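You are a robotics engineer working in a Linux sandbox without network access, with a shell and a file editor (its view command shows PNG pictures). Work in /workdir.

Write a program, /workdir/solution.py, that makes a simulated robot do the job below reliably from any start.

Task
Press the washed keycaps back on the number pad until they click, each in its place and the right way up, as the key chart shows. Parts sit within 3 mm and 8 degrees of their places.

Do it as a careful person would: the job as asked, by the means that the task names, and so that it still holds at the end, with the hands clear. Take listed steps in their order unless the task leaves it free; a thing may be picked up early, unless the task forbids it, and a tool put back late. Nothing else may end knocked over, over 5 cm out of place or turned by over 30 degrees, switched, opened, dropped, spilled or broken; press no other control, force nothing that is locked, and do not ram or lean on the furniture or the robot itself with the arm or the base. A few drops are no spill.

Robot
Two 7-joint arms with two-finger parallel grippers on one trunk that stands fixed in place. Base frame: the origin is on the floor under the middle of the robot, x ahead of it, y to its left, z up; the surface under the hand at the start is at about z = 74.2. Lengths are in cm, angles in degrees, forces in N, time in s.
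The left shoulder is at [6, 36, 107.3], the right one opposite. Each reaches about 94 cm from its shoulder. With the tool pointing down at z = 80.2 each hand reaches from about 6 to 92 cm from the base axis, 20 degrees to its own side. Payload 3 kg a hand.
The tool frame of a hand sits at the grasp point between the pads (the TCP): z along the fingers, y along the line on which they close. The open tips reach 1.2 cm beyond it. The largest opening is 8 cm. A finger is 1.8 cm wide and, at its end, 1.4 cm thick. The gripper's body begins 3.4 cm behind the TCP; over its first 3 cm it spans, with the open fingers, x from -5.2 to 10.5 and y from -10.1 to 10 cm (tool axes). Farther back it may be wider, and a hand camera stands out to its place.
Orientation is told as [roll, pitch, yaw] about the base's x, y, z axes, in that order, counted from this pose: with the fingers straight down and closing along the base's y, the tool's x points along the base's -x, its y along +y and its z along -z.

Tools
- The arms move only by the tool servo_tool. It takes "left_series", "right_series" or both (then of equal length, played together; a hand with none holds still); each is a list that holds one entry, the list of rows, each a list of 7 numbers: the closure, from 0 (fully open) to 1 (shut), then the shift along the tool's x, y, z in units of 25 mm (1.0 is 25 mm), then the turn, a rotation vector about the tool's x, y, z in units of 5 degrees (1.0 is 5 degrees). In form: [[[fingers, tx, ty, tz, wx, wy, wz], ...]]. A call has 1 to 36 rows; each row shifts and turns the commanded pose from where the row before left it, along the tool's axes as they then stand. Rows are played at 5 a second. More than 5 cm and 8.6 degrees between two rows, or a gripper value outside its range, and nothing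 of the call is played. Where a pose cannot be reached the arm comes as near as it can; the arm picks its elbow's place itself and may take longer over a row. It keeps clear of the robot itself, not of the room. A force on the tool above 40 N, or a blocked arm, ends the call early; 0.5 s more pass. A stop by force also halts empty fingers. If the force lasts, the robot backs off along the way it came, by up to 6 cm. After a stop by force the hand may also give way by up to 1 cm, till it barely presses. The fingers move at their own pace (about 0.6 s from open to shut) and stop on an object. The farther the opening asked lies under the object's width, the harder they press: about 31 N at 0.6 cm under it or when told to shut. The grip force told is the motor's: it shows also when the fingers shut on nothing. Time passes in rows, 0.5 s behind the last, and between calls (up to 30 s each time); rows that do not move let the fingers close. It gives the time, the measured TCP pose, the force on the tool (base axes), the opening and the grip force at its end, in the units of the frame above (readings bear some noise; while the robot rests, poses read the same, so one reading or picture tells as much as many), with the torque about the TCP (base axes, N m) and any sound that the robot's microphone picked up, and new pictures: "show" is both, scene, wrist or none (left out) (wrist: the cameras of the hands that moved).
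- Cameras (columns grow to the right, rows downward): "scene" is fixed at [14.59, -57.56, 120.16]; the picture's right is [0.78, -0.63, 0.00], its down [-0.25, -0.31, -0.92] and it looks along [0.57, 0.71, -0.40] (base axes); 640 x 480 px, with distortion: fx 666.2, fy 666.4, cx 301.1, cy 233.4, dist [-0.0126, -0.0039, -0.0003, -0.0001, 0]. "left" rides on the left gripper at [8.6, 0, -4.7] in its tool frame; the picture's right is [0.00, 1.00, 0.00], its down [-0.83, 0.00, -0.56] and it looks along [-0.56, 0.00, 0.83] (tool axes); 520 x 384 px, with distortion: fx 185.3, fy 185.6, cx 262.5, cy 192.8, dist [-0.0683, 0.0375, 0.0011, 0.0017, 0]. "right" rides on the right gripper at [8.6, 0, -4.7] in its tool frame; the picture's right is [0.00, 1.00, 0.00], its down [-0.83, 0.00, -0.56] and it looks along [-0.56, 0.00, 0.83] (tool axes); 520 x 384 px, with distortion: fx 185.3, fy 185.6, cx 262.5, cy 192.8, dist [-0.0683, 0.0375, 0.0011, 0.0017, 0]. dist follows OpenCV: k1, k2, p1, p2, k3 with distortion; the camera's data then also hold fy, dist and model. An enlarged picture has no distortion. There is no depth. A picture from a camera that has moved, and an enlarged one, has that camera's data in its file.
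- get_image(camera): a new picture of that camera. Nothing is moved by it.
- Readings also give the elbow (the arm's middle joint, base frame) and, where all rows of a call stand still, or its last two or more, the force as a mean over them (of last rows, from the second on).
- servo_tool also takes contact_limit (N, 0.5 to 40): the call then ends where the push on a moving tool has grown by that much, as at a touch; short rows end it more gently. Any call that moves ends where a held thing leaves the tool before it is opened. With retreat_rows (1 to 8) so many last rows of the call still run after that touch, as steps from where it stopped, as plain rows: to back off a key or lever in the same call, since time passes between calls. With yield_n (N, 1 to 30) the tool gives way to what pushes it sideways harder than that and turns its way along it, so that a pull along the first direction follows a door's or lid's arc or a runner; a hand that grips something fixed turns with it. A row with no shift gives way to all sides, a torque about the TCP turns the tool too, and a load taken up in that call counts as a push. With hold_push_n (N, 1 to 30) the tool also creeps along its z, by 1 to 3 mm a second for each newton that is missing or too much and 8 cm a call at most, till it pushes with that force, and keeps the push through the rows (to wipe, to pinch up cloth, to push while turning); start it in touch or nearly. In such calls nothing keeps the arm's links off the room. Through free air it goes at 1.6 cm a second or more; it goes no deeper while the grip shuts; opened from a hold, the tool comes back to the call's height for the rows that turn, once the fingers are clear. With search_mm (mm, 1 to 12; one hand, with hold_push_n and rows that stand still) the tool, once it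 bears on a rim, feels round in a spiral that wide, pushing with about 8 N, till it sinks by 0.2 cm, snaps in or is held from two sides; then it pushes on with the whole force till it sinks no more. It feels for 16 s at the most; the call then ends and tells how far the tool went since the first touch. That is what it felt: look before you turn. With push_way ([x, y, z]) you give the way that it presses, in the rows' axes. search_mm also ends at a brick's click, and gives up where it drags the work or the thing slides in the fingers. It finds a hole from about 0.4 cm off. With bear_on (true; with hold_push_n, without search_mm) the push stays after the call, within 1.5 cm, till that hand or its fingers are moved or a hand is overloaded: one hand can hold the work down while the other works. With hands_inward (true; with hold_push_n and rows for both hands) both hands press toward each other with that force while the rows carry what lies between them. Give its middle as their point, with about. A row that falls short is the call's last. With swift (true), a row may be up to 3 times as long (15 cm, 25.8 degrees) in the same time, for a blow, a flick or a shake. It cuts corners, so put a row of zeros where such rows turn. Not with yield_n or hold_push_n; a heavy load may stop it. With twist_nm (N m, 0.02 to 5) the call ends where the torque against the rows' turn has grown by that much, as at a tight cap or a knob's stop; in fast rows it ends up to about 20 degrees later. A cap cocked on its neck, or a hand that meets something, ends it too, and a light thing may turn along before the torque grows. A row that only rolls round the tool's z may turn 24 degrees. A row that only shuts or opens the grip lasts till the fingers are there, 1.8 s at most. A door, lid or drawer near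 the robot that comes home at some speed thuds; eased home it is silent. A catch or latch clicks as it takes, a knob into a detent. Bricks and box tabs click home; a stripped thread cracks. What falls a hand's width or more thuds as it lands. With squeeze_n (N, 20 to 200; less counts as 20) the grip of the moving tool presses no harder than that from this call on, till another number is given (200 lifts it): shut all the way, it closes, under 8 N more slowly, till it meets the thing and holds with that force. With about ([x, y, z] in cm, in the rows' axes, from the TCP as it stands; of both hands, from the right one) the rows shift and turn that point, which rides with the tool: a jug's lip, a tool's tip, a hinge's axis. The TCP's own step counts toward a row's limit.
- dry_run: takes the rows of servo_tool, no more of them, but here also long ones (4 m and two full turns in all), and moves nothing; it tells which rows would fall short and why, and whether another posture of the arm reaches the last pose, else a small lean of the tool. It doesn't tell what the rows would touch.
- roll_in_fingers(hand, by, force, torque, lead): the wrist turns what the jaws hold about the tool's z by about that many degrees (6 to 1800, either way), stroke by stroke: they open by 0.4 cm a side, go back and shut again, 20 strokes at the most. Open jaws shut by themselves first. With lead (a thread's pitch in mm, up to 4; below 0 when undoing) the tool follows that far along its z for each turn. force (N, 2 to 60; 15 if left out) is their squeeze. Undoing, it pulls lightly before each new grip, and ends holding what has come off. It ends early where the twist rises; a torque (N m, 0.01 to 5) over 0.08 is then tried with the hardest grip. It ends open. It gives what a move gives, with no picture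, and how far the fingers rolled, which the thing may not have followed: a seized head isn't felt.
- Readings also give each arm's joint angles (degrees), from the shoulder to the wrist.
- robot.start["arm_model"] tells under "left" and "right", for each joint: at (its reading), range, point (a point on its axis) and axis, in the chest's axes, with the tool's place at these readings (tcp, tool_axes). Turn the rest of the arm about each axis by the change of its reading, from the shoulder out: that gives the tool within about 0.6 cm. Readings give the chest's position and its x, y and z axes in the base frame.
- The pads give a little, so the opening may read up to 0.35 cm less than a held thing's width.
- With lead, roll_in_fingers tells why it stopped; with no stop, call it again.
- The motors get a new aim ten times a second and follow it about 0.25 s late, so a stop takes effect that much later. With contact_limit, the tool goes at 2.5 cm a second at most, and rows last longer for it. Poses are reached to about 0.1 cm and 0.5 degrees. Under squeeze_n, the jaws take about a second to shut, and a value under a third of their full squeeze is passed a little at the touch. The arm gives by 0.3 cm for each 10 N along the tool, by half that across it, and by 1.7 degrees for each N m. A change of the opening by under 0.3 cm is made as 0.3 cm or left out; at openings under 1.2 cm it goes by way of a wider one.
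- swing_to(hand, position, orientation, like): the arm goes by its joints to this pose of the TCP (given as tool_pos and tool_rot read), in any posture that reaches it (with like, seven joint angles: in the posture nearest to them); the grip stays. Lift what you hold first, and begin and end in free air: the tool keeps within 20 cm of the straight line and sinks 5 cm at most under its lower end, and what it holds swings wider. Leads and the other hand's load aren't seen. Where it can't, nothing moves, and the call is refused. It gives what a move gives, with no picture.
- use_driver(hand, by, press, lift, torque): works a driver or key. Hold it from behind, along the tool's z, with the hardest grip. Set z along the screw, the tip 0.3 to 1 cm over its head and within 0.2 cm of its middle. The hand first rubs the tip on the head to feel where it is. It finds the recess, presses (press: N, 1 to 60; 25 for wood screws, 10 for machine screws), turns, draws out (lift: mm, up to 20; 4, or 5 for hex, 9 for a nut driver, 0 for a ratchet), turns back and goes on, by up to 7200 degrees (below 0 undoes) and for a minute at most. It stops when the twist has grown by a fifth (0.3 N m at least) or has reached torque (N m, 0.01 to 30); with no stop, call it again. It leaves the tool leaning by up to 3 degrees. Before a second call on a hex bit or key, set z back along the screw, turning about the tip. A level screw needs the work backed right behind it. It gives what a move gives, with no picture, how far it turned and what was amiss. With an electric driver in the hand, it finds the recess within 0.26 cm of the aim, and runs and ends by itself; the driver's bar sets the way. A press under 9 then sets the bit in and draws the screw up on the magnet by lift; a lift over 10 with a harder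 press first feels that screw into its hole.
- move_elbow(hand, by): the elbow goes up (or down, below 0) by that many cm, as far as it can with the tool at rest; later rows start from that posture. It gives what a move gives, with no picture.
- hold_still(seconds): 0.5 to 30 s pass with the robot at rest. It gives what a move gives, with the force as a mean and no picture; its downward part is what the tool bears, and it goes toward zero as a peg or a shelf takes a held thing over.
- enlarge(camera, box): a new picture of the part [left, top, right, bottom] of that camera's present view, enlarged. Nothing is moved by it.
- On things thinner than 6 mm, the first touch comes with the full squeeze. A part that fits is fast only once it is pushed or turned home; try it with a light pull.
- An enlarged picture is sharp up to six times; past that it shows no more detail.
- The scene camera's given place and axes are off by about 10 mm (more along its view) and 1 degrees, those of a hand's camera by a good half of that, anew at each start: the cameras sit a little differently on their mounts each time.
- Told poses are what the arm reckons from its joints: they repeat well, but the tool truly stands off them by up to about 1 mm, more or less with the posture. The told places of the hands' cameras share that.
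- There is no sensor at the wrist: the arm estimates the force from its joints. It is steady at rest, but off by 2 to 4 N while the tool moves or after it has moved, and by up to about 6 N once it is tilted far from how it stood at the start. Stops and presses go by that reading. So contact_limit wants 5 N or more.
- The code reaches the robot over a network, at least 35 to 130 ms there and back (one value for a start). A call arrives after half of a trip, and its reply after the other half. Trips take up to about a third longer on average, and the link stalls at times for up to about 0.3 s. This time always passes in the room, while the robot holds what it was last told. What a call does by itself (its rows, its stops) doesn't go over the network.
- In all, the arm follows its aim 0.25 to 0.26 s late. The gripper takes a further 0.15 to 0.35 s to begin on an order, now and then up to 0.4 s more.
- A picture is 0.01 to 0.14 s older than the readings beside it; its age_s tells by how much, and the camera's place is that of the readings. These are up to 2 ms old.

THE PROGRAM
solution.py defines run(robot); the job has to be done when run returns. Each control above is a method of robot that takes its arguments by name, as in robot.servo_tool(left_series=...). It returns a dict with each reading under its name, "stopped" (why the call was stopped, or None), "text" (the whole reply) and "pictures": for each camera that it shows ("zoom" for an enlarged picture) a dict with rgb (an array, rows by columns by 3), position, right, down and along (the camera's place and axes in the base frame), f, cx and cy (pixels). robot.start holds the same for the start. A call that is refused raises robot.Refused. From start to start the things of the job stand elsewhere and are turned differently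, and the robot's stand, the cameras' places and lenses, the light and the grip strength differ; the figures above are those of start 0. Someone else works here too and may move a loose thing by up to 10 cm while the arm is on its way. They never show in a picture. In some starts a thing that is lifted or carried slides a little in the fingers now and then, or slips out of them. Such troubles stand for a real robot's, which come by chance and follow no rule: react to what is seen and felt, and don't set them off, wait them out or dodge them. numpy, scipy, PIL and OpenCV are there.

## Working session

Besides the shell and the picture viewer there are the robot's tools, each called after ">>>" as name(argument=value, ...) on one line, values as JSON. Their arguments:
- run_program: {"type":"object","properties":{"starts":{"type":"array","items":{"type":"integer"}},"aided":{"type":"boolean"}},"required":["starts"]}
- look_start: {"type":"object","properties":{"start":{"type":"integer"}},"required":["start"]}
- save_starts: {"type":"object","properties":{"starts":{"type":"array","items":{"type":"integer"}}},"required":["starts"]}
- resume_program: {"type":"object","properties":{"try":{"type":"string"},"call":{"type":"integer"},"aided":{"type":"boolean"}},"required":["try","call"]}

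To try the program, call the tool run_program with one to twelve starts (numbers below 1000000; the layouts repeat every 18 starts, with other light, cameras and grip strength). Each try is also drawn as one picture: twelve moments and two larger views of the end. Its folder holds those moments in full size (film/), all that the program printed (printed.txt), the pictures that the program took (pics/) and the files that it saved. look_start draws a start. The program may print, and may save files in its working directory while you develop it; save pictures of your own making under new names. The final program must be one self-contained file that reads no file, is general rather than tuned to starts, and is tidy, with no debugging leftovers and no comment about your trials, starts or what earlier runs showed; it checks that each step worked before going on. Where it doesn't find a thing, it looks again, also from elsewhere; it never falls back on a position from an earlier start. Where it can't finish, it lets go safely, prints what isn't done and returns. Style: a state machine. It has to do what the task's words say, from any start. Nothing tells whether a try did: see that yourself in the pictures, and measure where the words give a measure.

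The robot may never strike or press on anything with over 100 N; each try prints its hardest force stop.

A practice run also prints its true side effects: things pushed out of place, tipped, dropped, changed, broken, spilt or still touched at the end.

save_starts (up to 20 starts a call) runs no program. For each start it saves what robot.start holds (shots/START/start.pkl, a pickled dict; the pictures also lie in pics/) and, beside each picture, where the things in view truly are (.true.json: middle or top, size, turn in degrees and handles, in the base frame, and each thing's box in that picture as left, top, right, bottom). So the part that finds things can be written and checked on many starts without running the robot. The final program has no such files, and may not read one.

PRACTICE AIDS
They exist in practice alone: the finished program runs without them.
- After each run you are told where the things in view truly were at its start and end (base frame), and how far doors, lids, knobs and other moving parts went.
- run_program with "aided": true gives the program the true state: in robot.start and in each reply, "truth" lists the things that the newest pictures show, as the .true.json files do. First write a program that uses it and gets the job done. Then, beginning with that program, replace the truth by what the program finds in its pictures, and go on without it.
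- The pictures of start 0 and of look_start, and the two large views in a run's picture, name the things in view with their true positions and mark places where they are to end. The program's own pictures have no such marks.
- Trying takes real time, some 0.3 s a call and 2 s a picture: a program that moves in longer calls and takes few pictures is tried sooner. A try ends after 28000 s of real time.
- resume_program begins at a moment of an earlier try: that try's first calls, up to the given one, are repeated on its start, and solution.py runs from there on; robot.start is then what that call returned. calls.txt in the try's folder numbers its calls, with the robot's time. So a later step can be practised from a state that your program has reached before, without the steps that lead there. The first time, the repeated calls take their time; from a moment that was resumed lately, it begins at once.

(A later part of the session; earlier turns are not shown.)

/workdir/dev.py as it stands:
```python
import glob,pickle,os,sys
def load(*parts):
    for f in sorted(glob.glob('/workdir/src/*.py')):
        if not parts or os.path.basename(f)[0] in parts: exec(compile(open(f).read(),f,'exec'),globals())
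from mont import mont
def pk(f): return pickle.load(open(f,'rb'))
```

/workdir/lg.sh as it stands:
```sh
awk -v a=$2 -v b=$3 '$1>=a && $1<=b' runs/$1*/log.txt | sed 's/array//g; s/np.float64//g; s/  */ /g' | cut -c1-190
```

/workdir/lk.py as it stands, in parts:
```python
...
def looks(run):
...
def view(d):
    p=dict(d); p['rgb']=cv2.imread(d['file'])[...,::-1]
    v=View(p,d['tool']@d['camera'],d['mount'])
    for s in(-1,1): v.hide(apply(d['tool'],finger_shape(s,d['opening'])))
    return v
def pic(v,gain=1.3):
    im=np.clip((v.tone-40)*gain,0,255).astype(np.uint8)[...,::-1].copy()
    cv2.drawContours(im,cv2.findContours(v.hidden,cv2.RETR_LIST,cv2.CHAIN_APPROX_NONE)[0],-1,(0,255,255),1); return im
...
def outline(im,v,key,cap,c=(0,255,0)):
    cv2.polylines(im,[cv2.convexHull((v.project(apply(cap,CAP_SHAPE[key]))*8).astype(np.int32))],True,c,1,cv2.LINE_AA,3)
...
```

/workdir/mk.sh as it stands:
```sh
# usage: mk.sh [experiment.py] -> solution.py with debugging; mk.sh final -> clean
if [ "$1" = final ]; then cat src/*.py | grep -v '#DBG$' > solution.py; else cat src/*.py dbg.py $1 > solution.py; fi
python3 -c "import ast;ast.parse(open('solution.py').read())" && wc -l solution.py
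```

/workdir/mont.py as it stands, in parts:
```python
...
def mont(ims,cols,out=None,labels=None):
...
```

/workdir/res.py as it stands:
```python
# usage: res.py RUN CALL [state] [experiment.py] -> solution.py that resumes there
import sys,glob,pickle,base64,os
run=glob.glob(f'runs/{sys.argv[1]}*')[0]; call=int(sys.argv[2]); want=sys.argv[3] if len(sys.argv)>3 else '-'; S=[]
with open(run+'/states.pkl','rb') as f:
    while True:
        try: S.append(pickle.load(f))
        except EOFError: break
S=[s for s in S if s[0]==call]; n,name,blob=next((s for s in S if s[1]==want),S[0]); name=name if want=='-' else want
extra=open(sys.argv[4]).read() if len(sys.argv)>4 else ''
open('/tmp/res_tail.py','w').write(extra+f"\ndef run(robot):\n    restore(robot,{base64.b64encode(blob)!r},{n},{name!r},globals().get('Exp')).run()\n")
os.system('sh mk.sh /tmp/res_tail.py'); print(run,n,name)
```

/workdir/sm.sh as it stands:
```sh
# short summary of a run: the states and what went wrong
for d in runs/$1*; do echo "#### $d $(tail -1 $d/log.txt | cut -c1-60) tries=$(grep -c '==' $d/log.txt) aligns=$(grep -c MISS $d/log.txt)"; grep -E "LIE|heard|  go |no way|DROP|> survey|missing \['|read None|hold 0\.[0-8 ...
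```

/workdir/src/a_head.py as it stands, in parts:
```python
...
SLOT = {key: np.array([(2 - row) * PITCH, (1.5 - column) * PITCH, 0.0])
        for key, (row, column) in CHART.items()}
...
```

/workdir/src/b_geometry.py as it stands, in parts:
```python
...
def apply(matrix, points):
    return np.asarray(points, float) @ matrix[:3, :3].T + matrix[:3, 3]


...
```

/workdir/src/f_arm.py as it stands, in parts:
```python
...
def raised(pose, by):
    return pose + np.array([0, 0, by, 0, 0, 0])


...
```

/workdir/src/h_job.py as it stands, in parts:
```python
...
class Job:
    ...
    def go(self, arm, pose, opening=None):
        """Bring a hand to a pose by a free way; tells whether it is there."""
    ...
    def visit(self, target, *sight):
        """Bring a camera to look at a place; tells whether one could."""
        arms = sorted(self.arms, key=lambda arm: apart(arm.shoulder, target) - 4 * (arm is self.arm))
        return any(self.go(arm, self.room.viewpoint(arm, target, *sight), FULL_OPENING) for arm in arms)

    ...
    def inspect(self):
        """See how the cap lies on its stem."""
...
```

View /workdir/runs/025_start3/film.png

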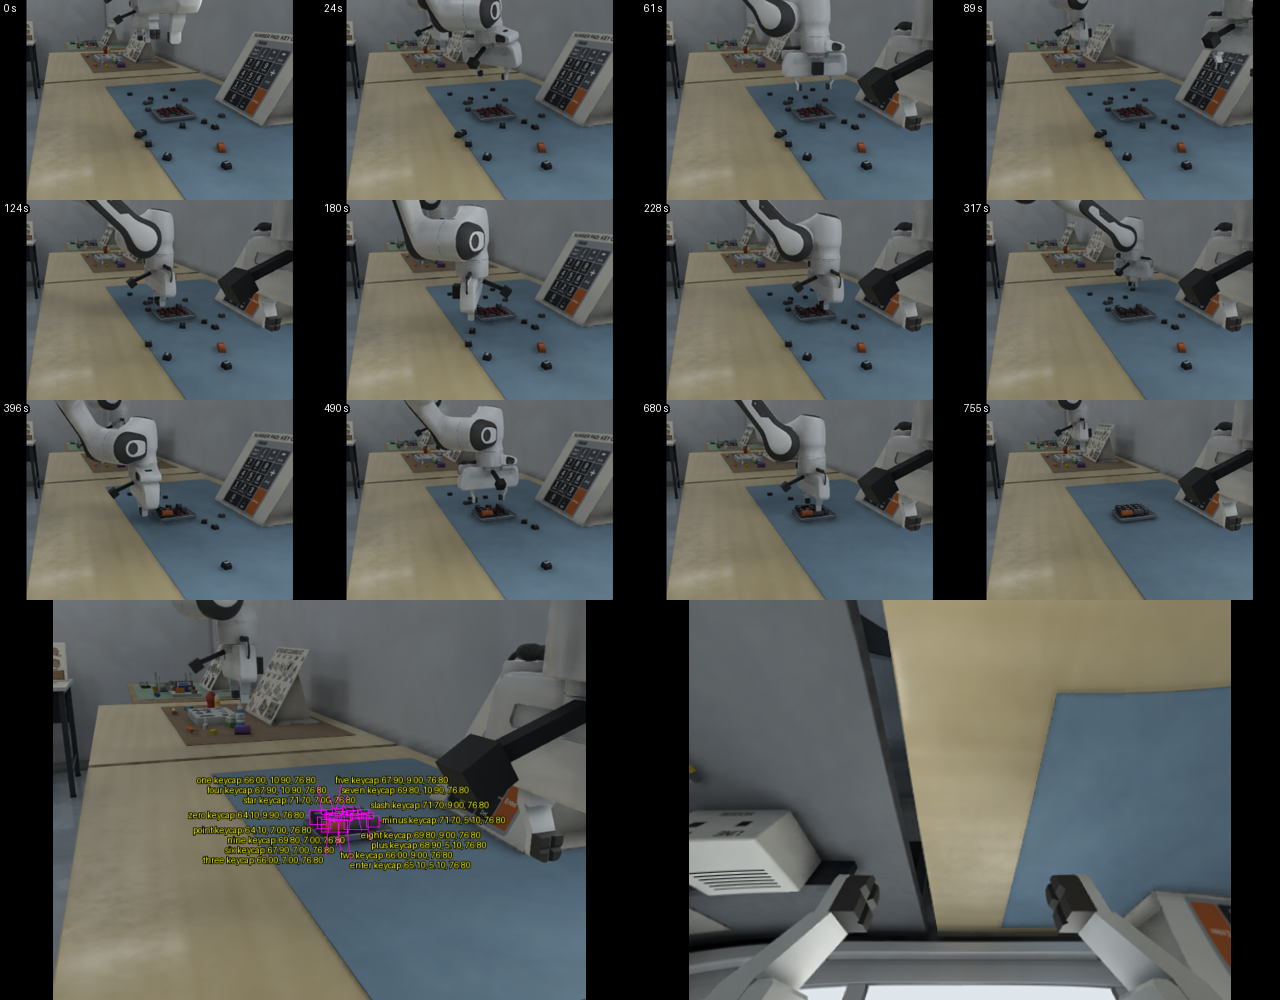

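>>> run_program(starts=[4,10,13,14,17], aided=true)

```text
start 4: the program ran to its end; ended at 205 s after 123 calls; force stops 0; side effects: none; picture: runs/026_start4/film.png
truly, at the start (base frame, cm): slash keycap middle [79.5, 25.4, 74.8], turned 26.0 degrees; star keycap middle [72.4, 23.1, 74.8], turned 106.0 degrees; minus keycap middle [69.2, 30.9, 74.8], turned -41.0 degrees; seven keycap middle [67.3, 9.4, 74.8], turned 165.0 degrees; eight keycap middle [79.6, 34.6, 74.8], turned 111.0 degrees; nine keycap middle [73.2, -15.8, 74.8], turned 18.0 degrees; plus keycap middle [53.5, 21.3, 74.6], turned 23.0 degrees; four keycap middle [83.7, 41.2, 74.8], turned -12.0 degrees; five keycap middle [74.5, 33.7, 74.8], turned -117.0 degrees; six keycap middle [82.3, -22.4, 74.8], turned 141.0 degrees; one keycap middle [88.6, -4.5, 74.8], turned 149.0 degrees; two keycap middle [73.7, 28.1, 74.8], turned -133.0 degrees; three keycap middle [67.4, -6.7, 74.8], turned 24.0 degrees; enter keycap middle [77.7, 1.5, 74.8], turned 47.0 degrees; zero keycap middle [86.0, 3.7, 74.8], turned -24.0 degrees; point keycap middle [89.8, -10.3, 74.8], turned -172.0 degrees
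truly, at the end (base frame, cm): slash keycap middle [79.5, 25.4, 74.8], turned 26.0 degrees; star keycap middle [72.4, 23.1, 74.8], turned 106.0 degrees; minus keycap middle [69.2, 30.9, 74.8], turned -41.0 degrees; seven keycap middle [67.3, 9.4, 74.8], turned 165.0 degrees; eight keycap middle [79.6, 34.6, 74.8], turned 111.0 degrees; nine keycap middle [73.2, -15.8, 74.8], turned 18.0 degrees; plus keycap middle [53.5, 21.3, 74.6], turned 23.0 degrees; four keycap middle [83.7, 41.2, 74.8], turned -12.0 degrees; five keycap middle [74.5, 33.7, 74.8], turned -117.0 degrees; six keycap middle [82.3, -22.4, 74.8], turned 141.0 degrees; one keycap middle [88.6, -4.5, 74.8], turned 149.0 degrees; two keycap middle [73.7, 28.1, 74.8], turned -133.0 degrees; three keycap middle [67.4, -6.7, 74.8], turned 24.0 degrees; enter keycap middle [77.7, 1.5, 74.8], turned 47.0 degrees; zero keycap middle [73.8, 14.9, 77.1], turned 90.0 degrees; point keycap middle [89.8, -10.3, 74.8], turned -172.0 degrees
Not pressed on: slash, star, minus, seven, eight, nine, plus, four, five, six, one, two, three, enter, zero, point

start 10: the program ran to its end; ended at 769 s after 487 calls; force stops 0; side effects: none; picture: runs/026_start10/film.png
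truly, at the start (base frame, cm): slash keycap middle [74.7, 24.9, 74.8], turned 98.0 degrees; star keycap middle [79.1, 21.8, 74.8], turned -111.0 degrees; minus keycap middle [73.6, 17.3, 74.8], turned -152.0 degrees; seven keycap middle [55.9, 1.8, 74.6], turned 83.0 degrees; eight keycap middle [72.2, 32.7, 74.8], turned -45.0 degrees; nine keycap middle [92.8, -26.2, 74.8], turned -155.0 degrees; plus keycap middle [62.7, 16.7, 74.8], turned -114.0 degrees; four keycap middle [79.1, 30.0, 74.8], turned -104.0 degrees; five keycap middle [57.1, 26.0, 74.6], turned -83.0 degrees; six keycap middle [77.2, -20.9, 74.8], turned 88.0 degrees; one keycap middle [74.8, -0.6, 74.8], turned -121.0 degrees; two keycap middle [68.0, 28.9, 74.8], turned -30.0 degrees; three keycap middle [67.6, -19.8, 74.8], turned 110.0 degrees; enter keycap middle [87.0, -12.6, 74.8], turned -61.0 degrees; zero keycap middle [64.3, -11.2, 74.8], turned -171.0 degrees; point keycap middle [72.4, -8.0, 74.8], turned 40.0 degrees
truly, at the end (base frame, cm): slash keycap middle [76.7, 9.0, 76.8], turned 90.0 degrees; star keycap middle [76.7, 7.1, 76.8], turned 90.0 degrees; minus keycap middle [76.7, 5.2, 76.8], turned 90.0 degrees; seven keycap middle [74.8, 10.9, 76.8], turned 90.0 degrees; eight keycap middle [74.8, 9.0, 76.8], turned 90.0 degrees; nine keycap middle [74.8, 7.1, 76.8], turned 90.0 degrees; plus keycap middle [73.9, 5.2, 76.8], turned 90.0 degrees; four keycap middle [72.9, 10.9, 76.8], turned 91.0 degrees; five keycap middle [72.9, 9.0, 76.8], turned 90.0 degrees; six keycap middle [72.9, 7.1, 76.8], turned 90.0 degrees; one keycap middle [71.0, 10.9, 76.8], turned 90.0 degrees; two keycap middle [71.0, 9.0, 76.8], turned 91.0 degrees; three keycap middle [71.0, 7.1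, 76.8], turned 90.0 degrees; enter keycap middle [70.1, 5.2, 76.8], turned 90.0 degrees; zero keycap middle [69.1, 9.9, 76.8], turned 90.0 degrees; point keycap middle [69.1, 7.1, 76.8], turned 90.0 degrees
All keycaps are pressed on.

start 13: the program ran to its end; ended at 736 s after 472 calls; force stops 0; side effects: none; picture: runs/026_start13/film.png
truly, at the start (base frame, cm): slash keycap middle [57.6, -2.5, 74.8], turned 118.0 degrees; star keycap middle [79.0, 12.2, 74.8], turned 123.0 degrees; minus keycap middle [53.6, 9.9, 74.8], turned -117.0 degrees; seven keycap middle [60.6, -18.7, 74.8], turned 142.0 degrees; eight keycap middle [74.3, 10.7, 74.8], turned 30.0 degrees; nine keycap middle [85.5, -26.6, 74.8], turned 42.0 degrees; plus keycap middle [66.8, 14.2, 74.8], turned -172.0 degrees; four keycap middle [77.8, 28.4, 74.8], turned 118.0 degrees; five keycap middle [69.8, 23.8, 74.8], turned -92.0 degrees; six keycap middle [56.2, -30.8, 74.8], turned 162.0 degrees; one keycap middle [78.2, -14.6, 74.8], turned 58.0 degrees; two keycap middle [71.3, 29.9, 74.8], turned -113.0 degrees; three keycap middle [71.5, -23.7, 74.8], turned 65.0 degrees; enter keycap middle [71.3, -30.7, 74.8], turned -52.0 degrees; zero keycap middle [67.3, -12.5, 74.8], turned 105.0 degrees; point keycap middle [88.1, -14.4, 74.8], turned 38.0 degrees
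truly, at the end (base frame, cm): slash keycap middle [71.7, -1.0, 76.8], turned 90.0 degrees; star keycap middle [71.7, -2.9, 76.8], turned 90.0 degrees; minus keycap middle [71.7, -4.8, 76.8], turned 90.0 degrees; seven keycap middle [69.8, 0.9, 76.8], turned 90.0 degrees; eight keycap middle [69.8, -1.0, 76.8], turned 90.0 degrees; nine keycap middle [69.8, -2.9, 76.8], turned 90.0 degrees; plus keycap middle [68.9, -4.8, 76.8], turned 90.0 degrees; four keycap middle [67.9, 0.9, 76.8], turned 90.0 degrees; five keycap middle [67.9, -1.0, 76.8], turned 90.0 degrees; six keycap middle [67.9, -2.9, 76.8], turned 90.0 degrees; one keycap middle [66.0, 0.9, 76.8], turned 90.0 degrees; two keycap middle [66.0, -1.0, 76.8], turned 90.0 degrees; three keycap middle [66.0, -2.9, 76.8], turned 90.0 degrees; enter keycap middle [65.1, -4.8, 76.8], turned 90.0 degrees; zero keycap middle [64.1, -0.1, 76.8], turned 90.0 degrees; point keycap middle [64.1, -2.9, 76.8], turned 90.0 degrees
All keycaps are pressed on.

start 14: the program ran to its end; ended at 878 s after 528 calls; force stops 0; side effects: none; picture: runs/026_start14/film.png
truly, at the start (base frame, cm): slash keycap middle [88.2, 13.1, 74.8], turned 41.0 degrees; star keycap middle [63.2, 26.7, 74.8], turned -168.0 degrees; minus keycap middle [60.3, 17.7, 74.8], turned -40.0 degrees; seven keycap middle [72.7, -5.4, 74.8], turned 157.0 degrees; eight keycap middle [90.8, 31.5, 74.8], turned -78.0 degrees; nine keycap middle [76.3, -17.5, 74.8], turned 104.0 degrees; plus keycap middle [77.1, 17.0, 74.8], turned 101.0 degrees; four keycap middle [78.5, 22.2, 74.8], turned 3.0 degrees; five keycap middle [52.8, 27.8, 74.6], turned -161.0 degrees; six keycap middle [72.9, -10.6, 74.8], turned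 156.0 degrees; one keycap middle [86.7, 8.0, 74.8], turned 61.0 degrees; two keycap middle [59.6, 38.2, 74.8], turned 8.0 degrees; three keycap middle [61.1, -12.9, 74.8], turned 95.0 degrees; enter keycap middle [86.2, -19.3, 74.8], turned -94.0 degrees; zero keycap middle [58.8, -4.2, 74.8], turned -1.0 degrees; point keycap middle [84.8, -5.9, 74.8], turned -138.0 degrees
truly, at the end (base frame, cm): slash keycap middle [76.7, 9.0, 76.8], turned 90.0 degrees; star keycap middle [76.7, 7.1, 76.8], turned 90.0 degrees; minus keycap middle [76.7, 5.2, 76.8], turned 90.0 degrees; seven keycap middle [74.8, 10.9, 76.8], turned 85.0 degrees; eight keycap middle [74.8, 9.0, 76.8], turned 91.0 degrees; nine keycap middle [74.8, 7.1, 76.8], turned 89.0 degrees; plus keycap middle [73.9, 5.2, 76.8], turned 90.0 degrees; four keycap middle [72.9, 10.9, 76.8], turned 90.0 degrees; five keycap middle [72.9, 9.0, 76.8], turned 90.0 degrees; six keycap middle [72.9, 7.1, 76.8], turned 91.0 degrees; one keycap middle [71.0, 10.9, 76.8], turned 90.0 degrees; two keycap middle [71.0, 9.0, 76.8], turned 87.0 degrees; three keycap middle [71.0, 7.1, 76.8], turned 90.0 degrees; enter keycap middle [70.1, 5.2, 76.8], turned 89.0 degrees; zero keycap middle [69.1, 9.9, 76.8], turned 90.0 degrees; point keycap middle [69.1, 7.1, 76.8], turned 90.0 degrees
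All keycaps are pressed on.

start 17: the program ran to its end; ended at 700 s after 458 calls; force stops 0; side effects: none; picture: runs/026_start17/film.png
truly, at the start (base frame, cm): slash keycap middle [75.0, 10.9, 74.8], turned 99.0 degrees; star keycap middle [69.8, 19.3, 74.8], turned 148.0 degrees; minus keycap middle [66.5, 13.4, 74.8], turned -113.0 degrees; seven keycap middle [55.6, -4.5, 74.8], turned 66.0 degrees; eight keycap middle [74.6, 22.4, 74.8], turned 126.0 degrees; nine keycap middle [61.0, -33.4, 74.8], turned -168.0 degrees; plus keycap middle [75.8, 16.2, 74.8], turned 68.0 degrees; four keycap middle [67.3, 23.4, 74.8], turned 61.0 degrees; five keycap middle [62.7, 11.7, 74.8], turned 101.0 degrees; six keycap middle [68.1, -18.6, 74.8], turned 161.0 degrees; one keycap middle [79.7, -6.4, 74.8], turned 127.0 degrees; two keycap middle [60.5, 23.4, 74.8], turned 107.0 degrees; three keycap middle [65.2, -23.2, 74.8], turned -81.0 degrees; enter keycap middle [75.0, -20.4, 74.8], turned 6.0 degrees; zero keycap middle [54.9, -10.5, 74.8], turned 34.0 degrees; point keycap middle [71.2, -12.7, 74.8], turned 76.0 degrees
truly, at the end (base frame, cm): slash keycap middle [71.7, 3.9, 76.8], turned 91.0 degrees; star keycap middle [71.7, 2.0, 76.8], turned 92.0 degrees; minus keycap middle [71.7, 0.1, 76.8], turned 90.0 degrees; seven keycap middle [69.8, 5.9, 76.8], turned 90.0 degrees; eight keycap middle [69.8, 4.0, 76.8], turned 89.0 degrees; nine keycap middle [69.8, 2.0, 76.8], turned 90.0 degrees; plus keycap middle [68.9, 0.1, 76.8], turned 90.0 degrees; four keycap middle [67.9, 5.9, 76.8], turned 90.0 degrees; five keycap middle [67.9, 4.0, 76.8], turned 90.0 degrees; six keycap middle [67.9, 2.0, 76.8], turned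 90.0 degrees; one keycap middle [66.0, 5.9, 76.8], turned 90.0 degrees; two keycap middle [66.0, 4.0, 76.8], turned 90.0 degrees; three keycap middle [66.0, 2.0, 76.8], turned 90.0 degrees; enter keycap middle [65.1, 0.1, 76.8], turned 90.0 degrees; zero keycap middle [64.1, 4.9, 76.8], turned 90.0 degrees; point keycap middle [64.1, 2.0, 76.8], turned 90.0 degrees
All keycaps are pressed on.
```

```bash
cd /workdir; sh sm.sh 026
```

```text
#### runs/026_start10 485 > finish eight t=764 tries=18 aligns=25
223 hold 0.88 [-0. -0.02 -0. -2. 0. -1.52] [ 0. -0.03 1.59 1.74 20.16 2.24]
#### runs/026_start13 470 > finish eight t=731 tries=18 aligns=21
#### runs/026_start14 526 > finish eight t=873 tries=22 aligns=19
237 hold 0.47 [ 0. 0.04 0.07 3.2 0.02 -3.31] [ 0.01 0.04 1.48 3.15 -10.07 182.98]
#### runs/026_start17 456 > finish eight t=695 tries=17 aligns=18
#### runs/026_start4 123   untwist left [-12.7, 12.5, -1.9, 125.0, 0.6, 42.5, -15 tries=2 aligns=2
106 LIE 1.0 [-0.13 -0. 0.06 0.12 -8.7 -0.12]
106 DROPPED [73.9 14.95 83.07 0. -0.1 0.1 ] None
```

```bash
cd /workdir && sh lg.sh 026_start4 94 108; sh lg.sh 026_start14 226 256; echo; grep -A14 "== seven" runs/026_start14/log.txt | tail -15 | cut -c1-150;  grep -B3 -A9 "> press seven" runs/026_start14/log.txt | cut -c1-150; python3 lk.py 026_start4 99 101 103 106 117 119; cp v/a.png v/b.png; python3 lk.py 026_start14 233 235 237
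```

```text
 94 down None [ 0.01 -0.03 0.02 0.1 0. 0.02]
 96 grip 3.64 3.64 None
 97 hold 1.0 [ 0. 0.01 0.04 0.04 -0. -0.03] [-0.03 -0.01 1.36 0.06 0. 0.04]
 97 > carry zero t=154
 99 hold 0.99 [-0. -0.01 0. -0.04 0. -0.01] [-0.03 -0.01 1.36 0.1 -0. 0.05]
 99 pad 479 [-0.02 0.02 -0. -0.18 0.1 0.03]
 99 > align zero t=159
101 hold 0.99 [ 0. 0. 0. 0.02 0. -0.04] [-0.03 -0.01 1.36 0.08 0. 0.09]
101 pad 107 [-0.06 0.02 0.02 -0. -0.01 -0.04]
101 MISS 0.8 [ 0.06 0.05 0.03 0.1 -0.19 0.03]
103 hold 0.99 [-0. -0. -0. -0.06 0. 0. ] [-0.03 -0.01 1.36 0.13 -0. 0.09]
103 pad 102 [-0.01 -0. 0.01 -0. -0.01 -0.01]
103 MISS 0.8 [-0.01 -0.02 -0.04 0.05 -0.18 0.05]
103 > release zero t=164
105 > inspect zero t=168
106 pad 188 [ 0.06 -0. -0.03 0.04 0.02 0.07]
106 LIE 1.0 [-0.13 -0. 0.06 0.12 -8.7 -0.12]
106 > dropped zero t=168
106 DROPPED [73.9 14.95 83.07 0. -0.1 0.1 ] None
226 push 0.7 [-2.8 1.8 7.2] [ 0. 0.] [ 0.03 -0.03 -0.34 -0.66 0.08 -0.27] ['heard: click'] None
227 push 1.05 [-2.1 0.2 11.4] [-0.11 0.07] [ 0.02 0.01 -0.39 -1.16 -0.12 -0.27] [] None
228 push 1.4 [-2.4 1.3 15.8] [-0.2 0.08] [-0. 0.03 -0.51 -1.46 -0.32 -0.27] ['heard: snap'] None
229 > choose four t=362
229 == enter right [ -0. 0. 1.52 0. -10. 180. ] [ 62.93 8.04]
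229 > approach enter t=362
232 read enter [ 86.15 -19.33 74.22] ('err', ([-0.01, -0.03, 0.01]), (-0.4), 0, 0)
232 both 1 [ 0. 0. 0.] [ 86.19 -19.33 74.21] 0.0
232 > grasp enter t=370
234 down None [-0.01 0.02 0.03 -0.1 0. 0.24]
236 grip 1.7 1.7 None
237 hold 0.47 [ 0. 0.04 0.07 3.2 0.02 -3.31] [ 0.01 0.04 1.48 3.15 -10.07 182.98]
237 > set_down enter t=377
242 read enter [ 62.93 8.04 74.33] ('err', ([ 0.01, -0.02, 0.02]), (-0.6), 0, 0)
242 > choose enter t=388
242 == enter right [ 0. 0. 1.38 0. 0. 90. ] False
242 > approach enter t=388
244 read enter [ 62.91 8.08 74.22] ('err', ([ 0.01, 0.03, -0.03]), (-0.6), 1, 0)
246 read enter [ 62.9 8.12 74.17] ('err', ([-0. , -0.01, 0.04]), (-0.8), 0, 0)
246 both 2 [ 0.02 0.04 -0.06] [ 62.91 8.12 74.22] 0.0
246 > grasp enter t=395
248 down None [-0.04 0.02 -0.02 -0.2 0. 0.16]
250 grip 3.66 3.66 None
251 hold 0.99 [-0.02 -0. 0.02 0. -0.21 0.09] [ 0.02 -0.05 1.34 0.01 -0. 90.07]
251 > carry enter t=402
253 hold 0.99 [-0. 0. -0. 0. 0.04 -0.06] [ 0.02 -0.05 1.34 -0.03 -0. 90.13]
253 pad 47 [-0.01 -0.06 0.01 -0.03 -0.03 0.06]
253 > align enter t=407
255 hold 0.99 [-0. -0. -0. -0. 0.12 0.08] [ 0.02 -0.05 1.34 -0.16 -0. 90.06]
255 pad 351 [ 0. -0. -0.01 0.01 0. -0.1 ]
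255 MISS 0.8 [-0.01 -0.01 0.06 -0.08 0.28 0.13]
255 > release enter t=410

426 == seven left [ 0.    0.    1.38  0.    0.    0.  ] False
426 > approach seven t=710
428   read seven [72.7  -5.46 74.28] ('err', array([ 0.01, -0.07,  0.06]), np.float64(-0.5), 0, 0)
430   read seven [72.71 -5.48 74.26] ('err', array([ 0.01, -0.08,  0.14]), np.float64(-0.5), 0, 0)
430   both 2 [ 0.01  0.01 -0.08] [72.71 -5.47 74.32] 0.0
430 > grasp seven t=716
432   down None [ 0.    0.03  0.07 -0.1   0.2  -0.08]
434   grip 1.74 1.74 None
435   hold 0.99 [-0.    0.01  0.09 -0.87 -0.   -0.34] [ 0.02 -0.02  1.26  0.77  0.2   0.26]
435 > carry seven t=724
437   hold 0.98 [ 0.   -0.   -0.01  0.01 -0.   -0.03] [ 0.02 -0.02  1.27  0.76  0.2   0.29]
437   pad 2194 [-0.04 -0.01 -0.    0.02 -0.06 -0.  ]
437 > align seven t=728
439   hold 0.98 [-0.    0.    0.    0.03  0.    0.01] [ 0.02 -0.02  1.27  0.74  0.2   0.28]
439   pad 2072 [ 0.01 -0.01  0.    0.01 -0.02 -0.  ]
441 > inspect seven t=734
442   pad 3065 [ 0.02  0.01  0.   -0.1   0.08 -0.02]
442   LIE 1.0 [-0.02 -0.   -0.02 -0.08  0.01 -4.95]
442 > press seven t=734
445     push 0.7 [-3.9  1.3  8.3] [ 0.  0.] [ 0.06 -0.03 -0.32 -0.52  0.07 -0.24] ['heard: click'] None
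446     push 1.05 [-1.  -0.1 11.7] [-0.16  0.05] [ 0.03  0.01 -0.36 -0.92 -0.13 -0.04] [] None
447     push 1.4 [-1.8 -0.1 15.6] [-0.2   0.05] [ 0.01  0.02 -0.5  -1.12 -0.23 -0.14] ['heard: snap'] None
448 > choose seven t=744
448 == plus left [ 0.    0.    1.38  0.    0.    0.  ] False
448 > approach plus t=744
450   read plus [ 77.09  16.96  74.34] ('err', array([ 0.  , -0.05,  0.11]), np.float64(-0.4), 1, 0)
452   read plus [ 77.11  16.95  74.31] ('err', array([-0.02, -0.05,  0.12]), np.float64(-0.3), 0, 0)
452   both 2 [ 0.02  0.01 -0.02] [ 77.1   16.96  74.3 ] 0.0Traceback (most recent call last):
  File "/workdir/lk.py", line 30, in <module>
    d=L[n]; v=view(d); im=pic(v)
      ~^^^
KeyError: 119
Traceback (most recent call last):
  File "/workdir/lk.py", line 30, in <module>
    d=L[n]; v=view(d); im=pic(v)
      ~^^^
KeyError: 233
```

```bash
cd /workdir && cat > lk2.py <<'EOF'
# usage: lk2.py RUN:n,n,... RUN:n ... -> v/a.png
from lk import *
ims=[];lab=[]
for a in sys.argv[1:]:
    run,ns=a.split(':'); L=looks(run)
    if '-' in ns: lo,hi=map(int,ns.split('-')); ns=[n for n in sorted(L) if lo<=n<=hi]
    else: ns=[min(L,key=lambda m:abs(m-int(n))) for n in ns.split(',')]
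    for n in ns:
        d=L[n]; v=view(d); im=pic(v)
        if d['held'] is not None: outline(im,v,d['key'],d['tool']@d['held'])
        ims.append(im); lab.append(f"{n} {d['names'][-2] if len(d['names'])>1 else ''} {d['key']}")
mont(ims,3,'v/a.png',lab)
EOF
python3 lk2.py 026_start4:103,106,114-119 026_start14:237; grep -h "LIE" runs/02[56]*/log.txt | sed 's/[][]/ /g' | awk '{printf "%s %s %s %s %s %s %s\n",$3,$4,$5,$6,$7,$8,$9}' | python3 -c "
import sys,numpy as np
a=np.loadtxt(sys.stdin); np.set_printoptions(precision=2,suppress=True); print(len(a)); print(np.percentile(np.abs(a),[50,90,99,100],axis=0)); print(a[(np.abs(a[:,4:]).max(1)>2)])"
```

```text
129
[[1.   0.02 0.01 0.01 0.11 0.13 0.18]
 [1.   0.05 0.03 0.03 0.53 0.3  1.  ]
 [1.   0.07 0.06 0.05 1.12 0.58 2.61]
 [1.   0.13 0.06 0.06 1.18 8.7  4.95]]
[[ 1.    0.01  0.02 -0.01 -0.4   0.13 -2.13]
 [ 1.   -0.02 -0.   -0.02 -0.08  0.01 -4.95]
 [ 1.   -0.04 -0.01 -0.   -0.05  0.18 -2.8 ]
 [ 1.   -0.13 -0.    0.06  0.12 -8.7  -0.12]]Traceback (most recent call last):
  File "/workdir/lk2.py", line 6, in <module>
    if '-' in ns: lo,hi=map(int,ns.split('-')); ns=[n for n in sorted(L) if lo<=n<=hi]
                  ^^^^^
ValueError: invalid literal for int() with base 10: '103,106,114'
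```

View /workdir/v/a.png

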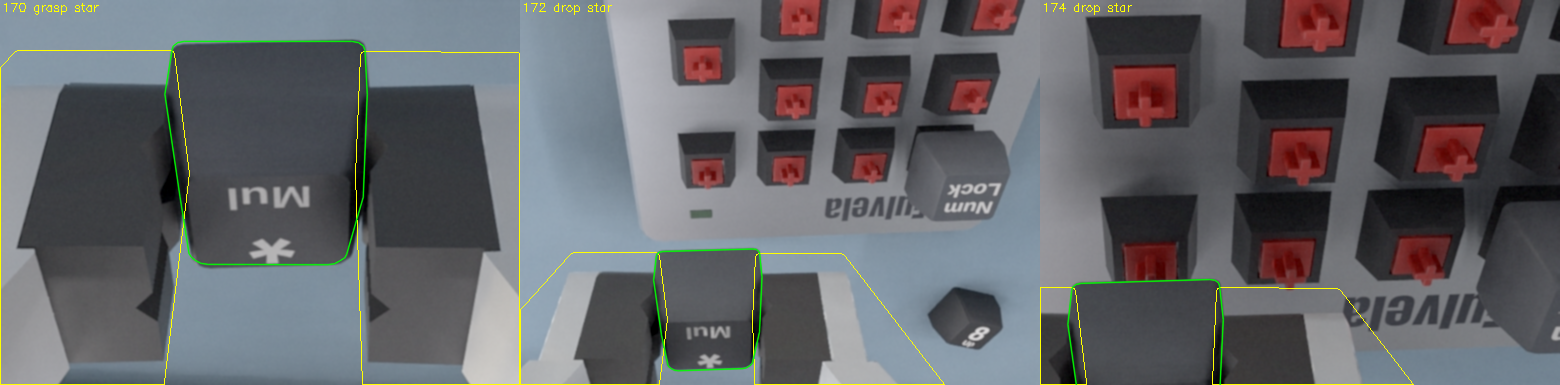

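```bash
cd /workdir && python3 lk2.py 026_start4:103,106 026_start4:114-119 026_start14:237
```

```text
(no output)
```

View /workdir/v/a.png

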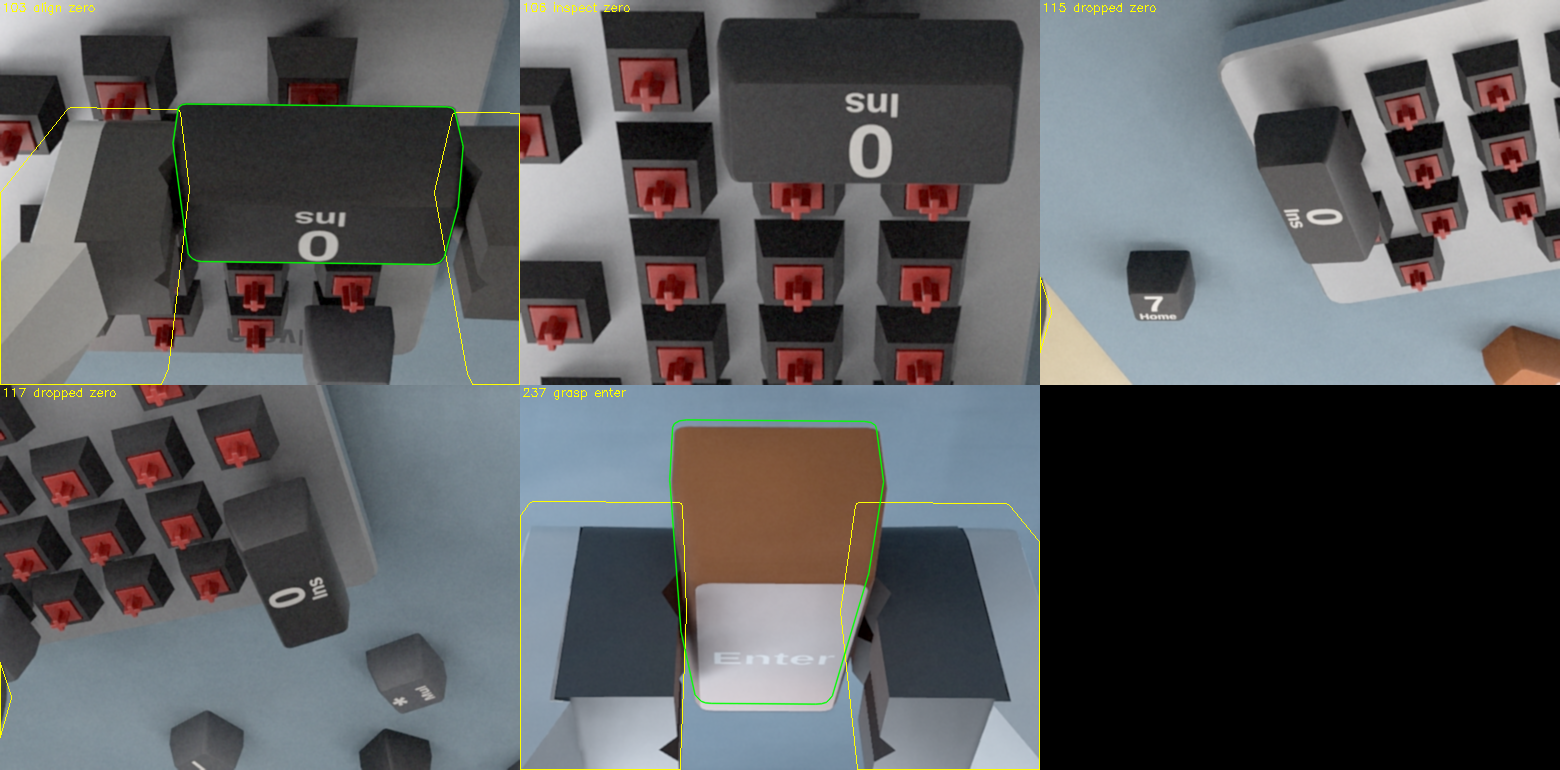

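```bash
cd /workdir && cat > x3.py <<'EOF'
class Exp(Job):
    def choose(self):
        self.go(self.arm, raised(self.arm.aim,3)); key=self.plan.key
        self.visit(apply(self.arm.pad,SLOT[key]),14,20); self.room.seated.discard(key); self.inspect(); return None
    finish=choose
EOF
python3 res.py 026_start4 106 press x3.py; grep -n "> " runs/016_start5/log.txt | tail -3; tail -8 runs/016_start5/log.txt | cut -c1-200
```

```text
1463 solution.py
runs/026_start4 106 press
648:425 > release five t=623
649:427 > inspect five t=627
652:428 > finish five t=627
425   kept 0.98 0.026
425   pad 1430 [ 0.01 -0.    0.   -0.01 -0.03 -0.  ]
425   MISS 1.09 [ 0.02  0.04  0.04  0.11  0.23 -0.1 ]
425 > release five t=623
427 > inspect five t=627
428   pad 2610 [-0.01 -0.01 -0.   -0.01  0.02  0.01]
428   LIE 0.99 [  0.19   0.02   0.09   4.29  14.16   4.21]
428 > finish five t=627
```

>>> resume_program(try="026_start4", call=106, aided=true)

```text
start 4: the program ran to its end; ended at 184 s after 11 calls; force stops 0; side effects: none; picture: runs/027_start4/film.png
truly, at the start (base frame, cm): slash keycap middle [79.5, 25.4, 74.8], turned 26.0 degrees; star keycap middle [72.4, 23.1, 74.8], turned 106.0 degrees; minus keycap middle [69.2, 30.9, 74.8], turned -41.0 degrees; seven keycap middle [67.3, 9.4, 74.8], turned 165.0 degrees; eight keycap middle [79.6, 34.6, 74.8], turned 111.0 degrees; nine keycap middle [73.2, -15.8, 74.8], turned 18.0 degrees; plus keycap middle [53.5, 21.3, 74.6], turned 23.0 degrees; four keycap middle [83.7, 41.2, 74.8], turned -12.0 degrees; five keycap middle [74.5, 33.7, 74.8], turned -117.0 degrees; six keycap middle [82.3, -22.4, 74.8], turned 141.0 degrees; one keycap middle [88.6, -4.5, 74.8], turned 149.0 degrees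; two keycap middle [73.7, 28.1, 74.8], turned -133.0 degrees; three keycap middle [67.4, -6.7, 74.8], turned 24.0 degrees; enter keycap middle [77.7, 1.5, 74.8], turned 47.0 degrees; zero keycap middle [86.0, 3.7, 74.8], turned -24.0 degrees; point keycap middle [89.8, -10.3, 74.8], turned -172.0 degrees
truly, at the end (base frame, cm): slash keycap middle [79.5, 25.4, 74.8], turned 26.0 degrees; star keycap middle [72.4, 23.1, 74.8], turned 106.0 degrees; minus keycap middle [69.2, 30.9, 74.8], turned -41.0 degrees; seven keycap middle [67.3, 9.4, 74.8], turned 165.0 degrees; eight keycap middle [79.6, 34.6, 74.8], turned 111.0 degrees; nine keycap middle [73.2, -15.8, 74.8], turned 18.0 degrees; plus keycap middle [53.5, 21.3, 74.6], turned 23.0 degrees; four keycap middle [83.7, 41.2, 74.8], turned -12.0 degrees; five keycap middle [74.5, 33.7, 74.8], turned -117.0 degrees; six keycap middle [82.3, -22.4, 74.8], turned 141.0 degrees; one keycap middle [88.6, -4.5, 74.8], turned 149.0 degrees; two keycap middle [73.7, 28.1, 74.8], turned -133.0 degrees; three keycap middle [67.4, -6.7, 74.8], turned 24.0 degrees; enter keycap middle [77.7, 1.5, 74.8], turned 47.0 degrees; zero keycap middle [73.7, 14.9, 77.1], turned 91.0 degrees; point keycap middle [89.8, -10.3, 74.8], turned -172.0 degrees
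```

```bash
cd /workdir && sh lg.sh 027 0 999; python3 res.py 016_start5 428 press x3.py
```

```text
106 > press zero t=168
109 push 0.7 [-1.8 2.8 11.9] [ 0. 0.] [ 0.14 0.01 0.02 -0.85 -0.3 -0.23] ['heard: click'] None
110 push 1.05 [-2.5 3.3 17.7] [-0.07 0.11] [ 0.15 0.06 -0.05 -1.55 -0.4 0.07] [] None
111 push 1.4 [-3.7 2.8 22.6] [-0.17 0.24] [ 0.13 0.09 -0.09 -1.95 -0.6 0.07] [] None
112 push 1.75 [-2.8 1.7 27.3] [-0.32 0.36] [ 0.15 0.1 -0.12 -2.35 -0.8 0.07] [] None
113 push 2.1 [-0.2 -0.5 31. ] [-0.43 0.42] [ 0.11 0.14 -0.17 -2.85 -1.1 0.27] [] None
114 > choose zero t=180
117 pad 192 [ 0.04 0. -0. 0.02 0.01 -0. ]
117 LIE 1.0 [-0.19 -0.06 0.07 -0.81 -9.6 0.49]
1463 solution.py
runs/016_start5 428 press
```

>>> resume_program(try="016_start5", call=428, aided=true)

```text
start 5: the program ran to its end; ended at 648 s after 13 calls; force stops 1, the hardest at 40 N; side effects: none; picture: runs/028_start5/film.png
truly, at the start (base frame, cm): slash keycap middle [74.7, 21.1, 74.8], turned -17.0 degrees; star keycap middle [86.0, 20.9, 74.8], turned -152.0 degrees; minus keycap middle [70.5, 16.5, 74.8], turned 158.0 degrees; seven keycap middle [76.4, -5.3, 74.8], turned 143.0 degrees; eight keycap middle [83.8, 31.6, 74.8], turned -2.0 degrees; nine keycap middle [73.3, -24.8, 74.8], turned 179.0 degrees; plus keycap middle [53.7, 18.4, 74.6], turned 45.0 degrees; four keycap middle [65.7, 42.7, 74.8], turned -96.0 degrees; five keycap middle [69.9, 25.9, 74.8], turned 46.0 degrees; six keycap middle [56.1, -12.5, 74.6], turned -60.0 degrees; one keycap middle [84.4, -6.8, 74.8], turned 60.0 degrees; two keycap middle [73.0, 30.5, 74.8], turned -8.0 degrees; three keycap middle [61.1, -14.2, 74.8], turned 35.0 degrees; enter keycap middle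 [77.8, -15.3, 74.8], turned -111.0 degrees; zero keycap middle [71.4, -9.7, 74.8], turned 128.0 degrees; point keycap middle [67.0, -0.7, 74.8], turned 88.0 degrees
truly, at the end (base frame, cm): slash keycap middle [74.7, 21.1, 74.8], turned -17.0 degrees; star keycap middle [76.6, 7.1, 76.8], turned 91.0 degrees; minus keycap middle [66.0, 10.5, 75.0], turned 75.0 degrees; seven keycap middle [76.4, -5.3, 74.8], turned 143.0 degrees; eight keycap middle [83.8, 31.6, 74.8], turned -2.0 degrees; nine keycap middle [73.3, -24.8, 74.8], turned 179.0 degrees; plus keycap middle [53.7, 18.4, 74.6], turned 45.0 degrees; four keycap middle [72.8, 10.9, 76.8], turned 90.0 degrees; five keycap middle [70.3, 25.6, 74.8], turned 46.0 degrees; six keycap middle [72.9, 6.3, 76.7], turned 98.0 degrees; one keycap middle [70.9, -2.1, 74.8], turned 90.0 degrees; two keycap middle [73.0, 30.5, 74.8], turned -8.0 degrees; three keycap middle [70.9, 7.0, 76.8], turned 90.0 degrees; enter keycap middle [70.0, 5.1, 76.8], turned 91.0 degrees; zero keycap middle [69.0, 9.9, 76.8], turned 91.0 degrees; point keycap middle [69.0, 7.0, 76.8], turned 90.0 degrees
```

```bash
cd /workdir && sh lg.sh 028 0 999
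```

```text
428 > press five t=627
431 push 0.7 [ 0.9 1.2 0.6] [ 0. 0.] [-0.04 0.01 -0.72 -0.01 -0.29 -0.03] [] None
432 push 1.05 [ 1.4 3.4 0.8] [ 0.04 0.05] [ 0.02 0.03 -1.01 0.29 -0.09 0.07] ['heard: click'] None
433 push 1.4 [-3.4 1.6 6.1] [ 0.09 0.18] [ 0.03 0.04 -1.15 -0.21 0.11 -0.13] [] None
434 push 1.75 [-2.4 -0.1 11.1] [-0.04 0.25] [ 0. 0.04 -1.21 -0.71 0.21 -0.23] [] None
435 push 2.1 [-1.4 0.5 16. ] [-0.14 0.24] [-0.02 0.05 -1.26 -1.31 0.21 -0.23] [] None
436 push 2.45 [-3. 0.4 22.3] [-0.2 0.26] [-0.02 0.03 -1.3 -1.91 0.21 -0.13] [] None
437 push 2.8 [-2.6 -0.4 26.7] [-0.32 0.28] [-0.04 0.04 -1.34 -2.41 0.31 -0.13] [] None
438 > choose five t=642
441 pad 2042 [-0.08 0.02 -0.03 -0.07 0.17 0.65]
441 LIE 0.19 [ 0.99 0.29 0. 6.93 6.5 -20.61]
```

```bash
cd /workdir && cat > st1.py <<'EOF'
import glob,re,sys,numpy as np
np.set_printoptions(suppress=True,linewidth=200,precision=2,sign=' ')
rows=[]
for f in sorted(sum([glob.glob(f'runs/{r}*/log.txt') for r in sys.argv[1:]],[])):
    cur=None
    for l in open(f):
        w=l.split()
        if len(w)>2 and w[1]=='>':
            st=w[2]
            if st=='carry': cur=dict(run=f[5:-8],key=w[3],carry=[],align=[],inspect=[])
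        m=re.match(r'\s*\d+\s+pad (\d+) \[(.*)\]$',l)
        if m and cur and st in cur: cur[st].append(np.r_[int(m[1]),np.array(m[2].split(),float)[:3]])
        m=re.match(r'\s*\d+\s+LIE (\S+) \[(.*)\]$',l)
        if m and cur: cur['lie']=np.array(m[2].split(),float); rows.append(cur); cur=None
A=np.array([np.r_[r['carry'][0],r['align'][-1][0],np.sum(r['align'],0)[1:],r['inspect'][0],r['lie'][:3]] for r in rows])
print('mean',A.mean(0)); print('std ',A.std(0))
for r,a in zip(rows,A):
    if np.abs(a[5:7]).max()>.035 or np.abs(a[1:3]).max()>.1: print(r['run'],r['key'],a)
EOF
python3 st1.py 025 026; grep -h mount runs/02[56]*/log.txt | sed 's/array//g; s/np.float64//g; s/  */ /g'| cut -c1-140
```

```text
mean [1253.71    0.     -0.01   -0.   1095.35   -0.      0.      0.   1812.64    0.      0.01    0.     -0.02   -0.     -0.01]
std  [  832.93     0.03     0.03     0.02   713.32     0.02     0.02     0.02  1191.29     0.02     0.02     0.02     0.03     0.02     0.02]
025_start3 zero [512.    -0.04  -0.02   0.03 128.    -0.04   0.01   0.01 194.     0.07   0.    -0.    -0.03   0.02  -0.05]
025_start6 zero [360.    -0.01   0.01  -0.05 111.    -0.04   0.01  -0.01 188.     0.03   0.01   0.03   0.    -0.02  -0.02]
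025_start6 three [742.    -0.01   0.01  -0.03 703.    -0.01  -0.04   0.   647.     0.03   0.04  -0.01  -0.06   0.01   0.02]
025_start6 slash [1307.      0.02   -0.02    0.02  832.      0.04    0.      0.01 1619.     -0.04    0.02   -0.01   -0.02   -0.03   -0.  ]
025_start6 two [2283.      0.03   -0.01   -0.07 1997.      0.01    0.05    0.01 3279.     -0.06   -0.      0.01    0.02   -0.05    0.  ]
025_start8 point [156.     0.01   0.01  -0.02 403.    -0.03  -0.04   0.02 499.    -0.01   0.03  -0.01  -0.01  -0.02  -0.  ]
026_start10 four [1240.      0.06   -0.12   -0.   1589.      0.03    0.02   -0.03 1842.     -0.01    0.      0.05   -0.03    0.03    0.01]
026_start10 minus [1055.      0.02    0.13   -0.06  592.     -0.01    0.02   -0.01  618.     -0.01   -0.01    0.02   -0.02    0.01   -0.02]
026_start14 three [743.    -0.01   0.01   0.02 693.     0.01  -0.04  -0.01 642.    -0.     0.05  -0.    -0.04  -0.01   0.01]
026_start14 six [ 910.      0.02   -0.     -0.04 1022.      0.01    0.04    0.02 1483.     -0.02   -0.03   -0.     -0.03    0.     -0.02]
026_start14 one [1421.      0.     -0.01   -0.04  787.      0.06   -0.01    0.   1494.     -0.04    0.01    0.03   -0.04    0.01   -0.02]
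026_start17 zero [ 99.    -0.01   0.01  -0.03 114.    -0.07  -0.01   0.04 176.     0.08   0.01   0.01   0.02   0.02  -0.05]
026_start17 six [ 918.     -0.     -0.03   -0.01 1011.      0.02    0.04    0.   1444.     -0.02   -0.04    0.02   -0.03    0.     -0.  ]
026_start17 two [1368.      0.01   -0.01    0.03  893.     -0.04   -0.02   -0.03 3077.      0.02    0.04   -0.     -0.02    0.01   -0.01]
026_start4 zero [479.    -0.02   0.02  -0.   102.    -0.07   0.02   0.03 188.     0.06  -0.    -0.03  -0.13  -0.     0.06]
 24 mount right 9 1.0 (([ 0.15, 0.05, 0.83, 0.65, -0.08, 0.1 ]), ([ 67.93, 8.06, 76.29]), (-0.13592578680037992))
 45 mount left 9 0.99 (([ 0.25, 0.13, 1.39, -0.36, 0.04, -0.72]), ([ 67.89, 7.99, 76.27]), (-0.09650069689744496))
 24 mount right 9 1.0 (([-0.1 , 0.25, -0.69, -0.64, -0.32, 0.3 ]), ([ 72.89, 8.01, 76.25]), (-0.13620544845742183))
 45 mount left 9 0.96 (([-0.19, -0.15, 0.28, -0.08, 0.66, -0.18]), ([ 72.89, 7.92, 76.34]), (0.28644040093170897))
 24 mount right 9 1.0 (([-0.3 , -0.12, -0.04, 0.31, -0.14, 0.1 ]), ([ 67.9 , 13.03, 76.2 ]), (-0.03346555373419882))
 45 mount left 9 1.0 (([-0.08, 0.2 , -0.59, -0.52, 0.07, -0.09]), ([ 67.87, 13.02, 76.25]), (-0.06369804466158478))
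 24 mount right 9 1.0 (([ 0.42, 0.31, -0.63, -0.3 , -0.3 , 0.64]), ([ 67.91, 3.03, 76.24]), (-0.08497748150809711))
 45 mount left 9 1.0 (([-0.73, -0.25, -0.49, -0.08, -0.22, 0.38]), ([ 67.89, 2.98, 76.19]), (-0.0017935364134418802))
 24 mount right 9 1.0 (([ 0.72, 0.35, -0.2 , 0.62, 0.01, -0.01]), ([ 72.89, 7.98, 76.2 ]), (-0.2649708797506589))
 45 mount left 9 0.99 (([ 0.2 , -0.1 , 0.91, -0.07, 0.08, 0.53]), ([ 72.87, 8.09, 76.27]), (0.05729388197432576))
 25 mount left 9 1.0 (([ 0.14, -0.2 , -0.96, -0.45, -0.1 , 0.51]), ([67.93, -1.96, 76.3 ]), (-0.10922507677222032))
 46 mount right 9 1.0 (([ 0.25, 0.04, -1.49, 0.5 , 0.58, -0.18]), ([67.88, -1.95, 76.25]), (0.051081541357341276))
 24 mount right 9 1.0 (([-0.33, 0.12, 0.85, -0.24, 0.08, -0.27]), ([ 72.88, 8.04, 76.24]), (-0.05805871756177467))
 45 mount left 9 1.0 (([-0.05, 0.31, 0.7 , 0.22, -0.15, 0.08]), ([ 72.93, 8.02, 76.35]), (-0.11614480520472467))
 24 mount right 9 1.0 (([ 0.08, -0.71, -0.93, -0.26, 0.06, 0.93]), ([ 67.9 , 3.03, 76.29]), (-0.26617099254659304))
 45 mount left 9 1.0 (([-0.35, 0.15, 0.34, 0.48, 0.33, -0.4 ]), ([ 67.92, 2.98, 76.3 ]), (0.057619251626096116))
 24 mount right 9 1.0 (([ 0.11, -0.29, -0.31, 0.13, -0.74, -0.62]), ([ 77.9 , 12.97, 76.11]), (0.09726835900056285))
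 45 mount left 9 1.0 (([-0.5 , -0.21, 0.19, 0.06, -0.75, -0.41]), ([ 77.85, 12.95, 76.16]), (-0.013573506201459291))
```

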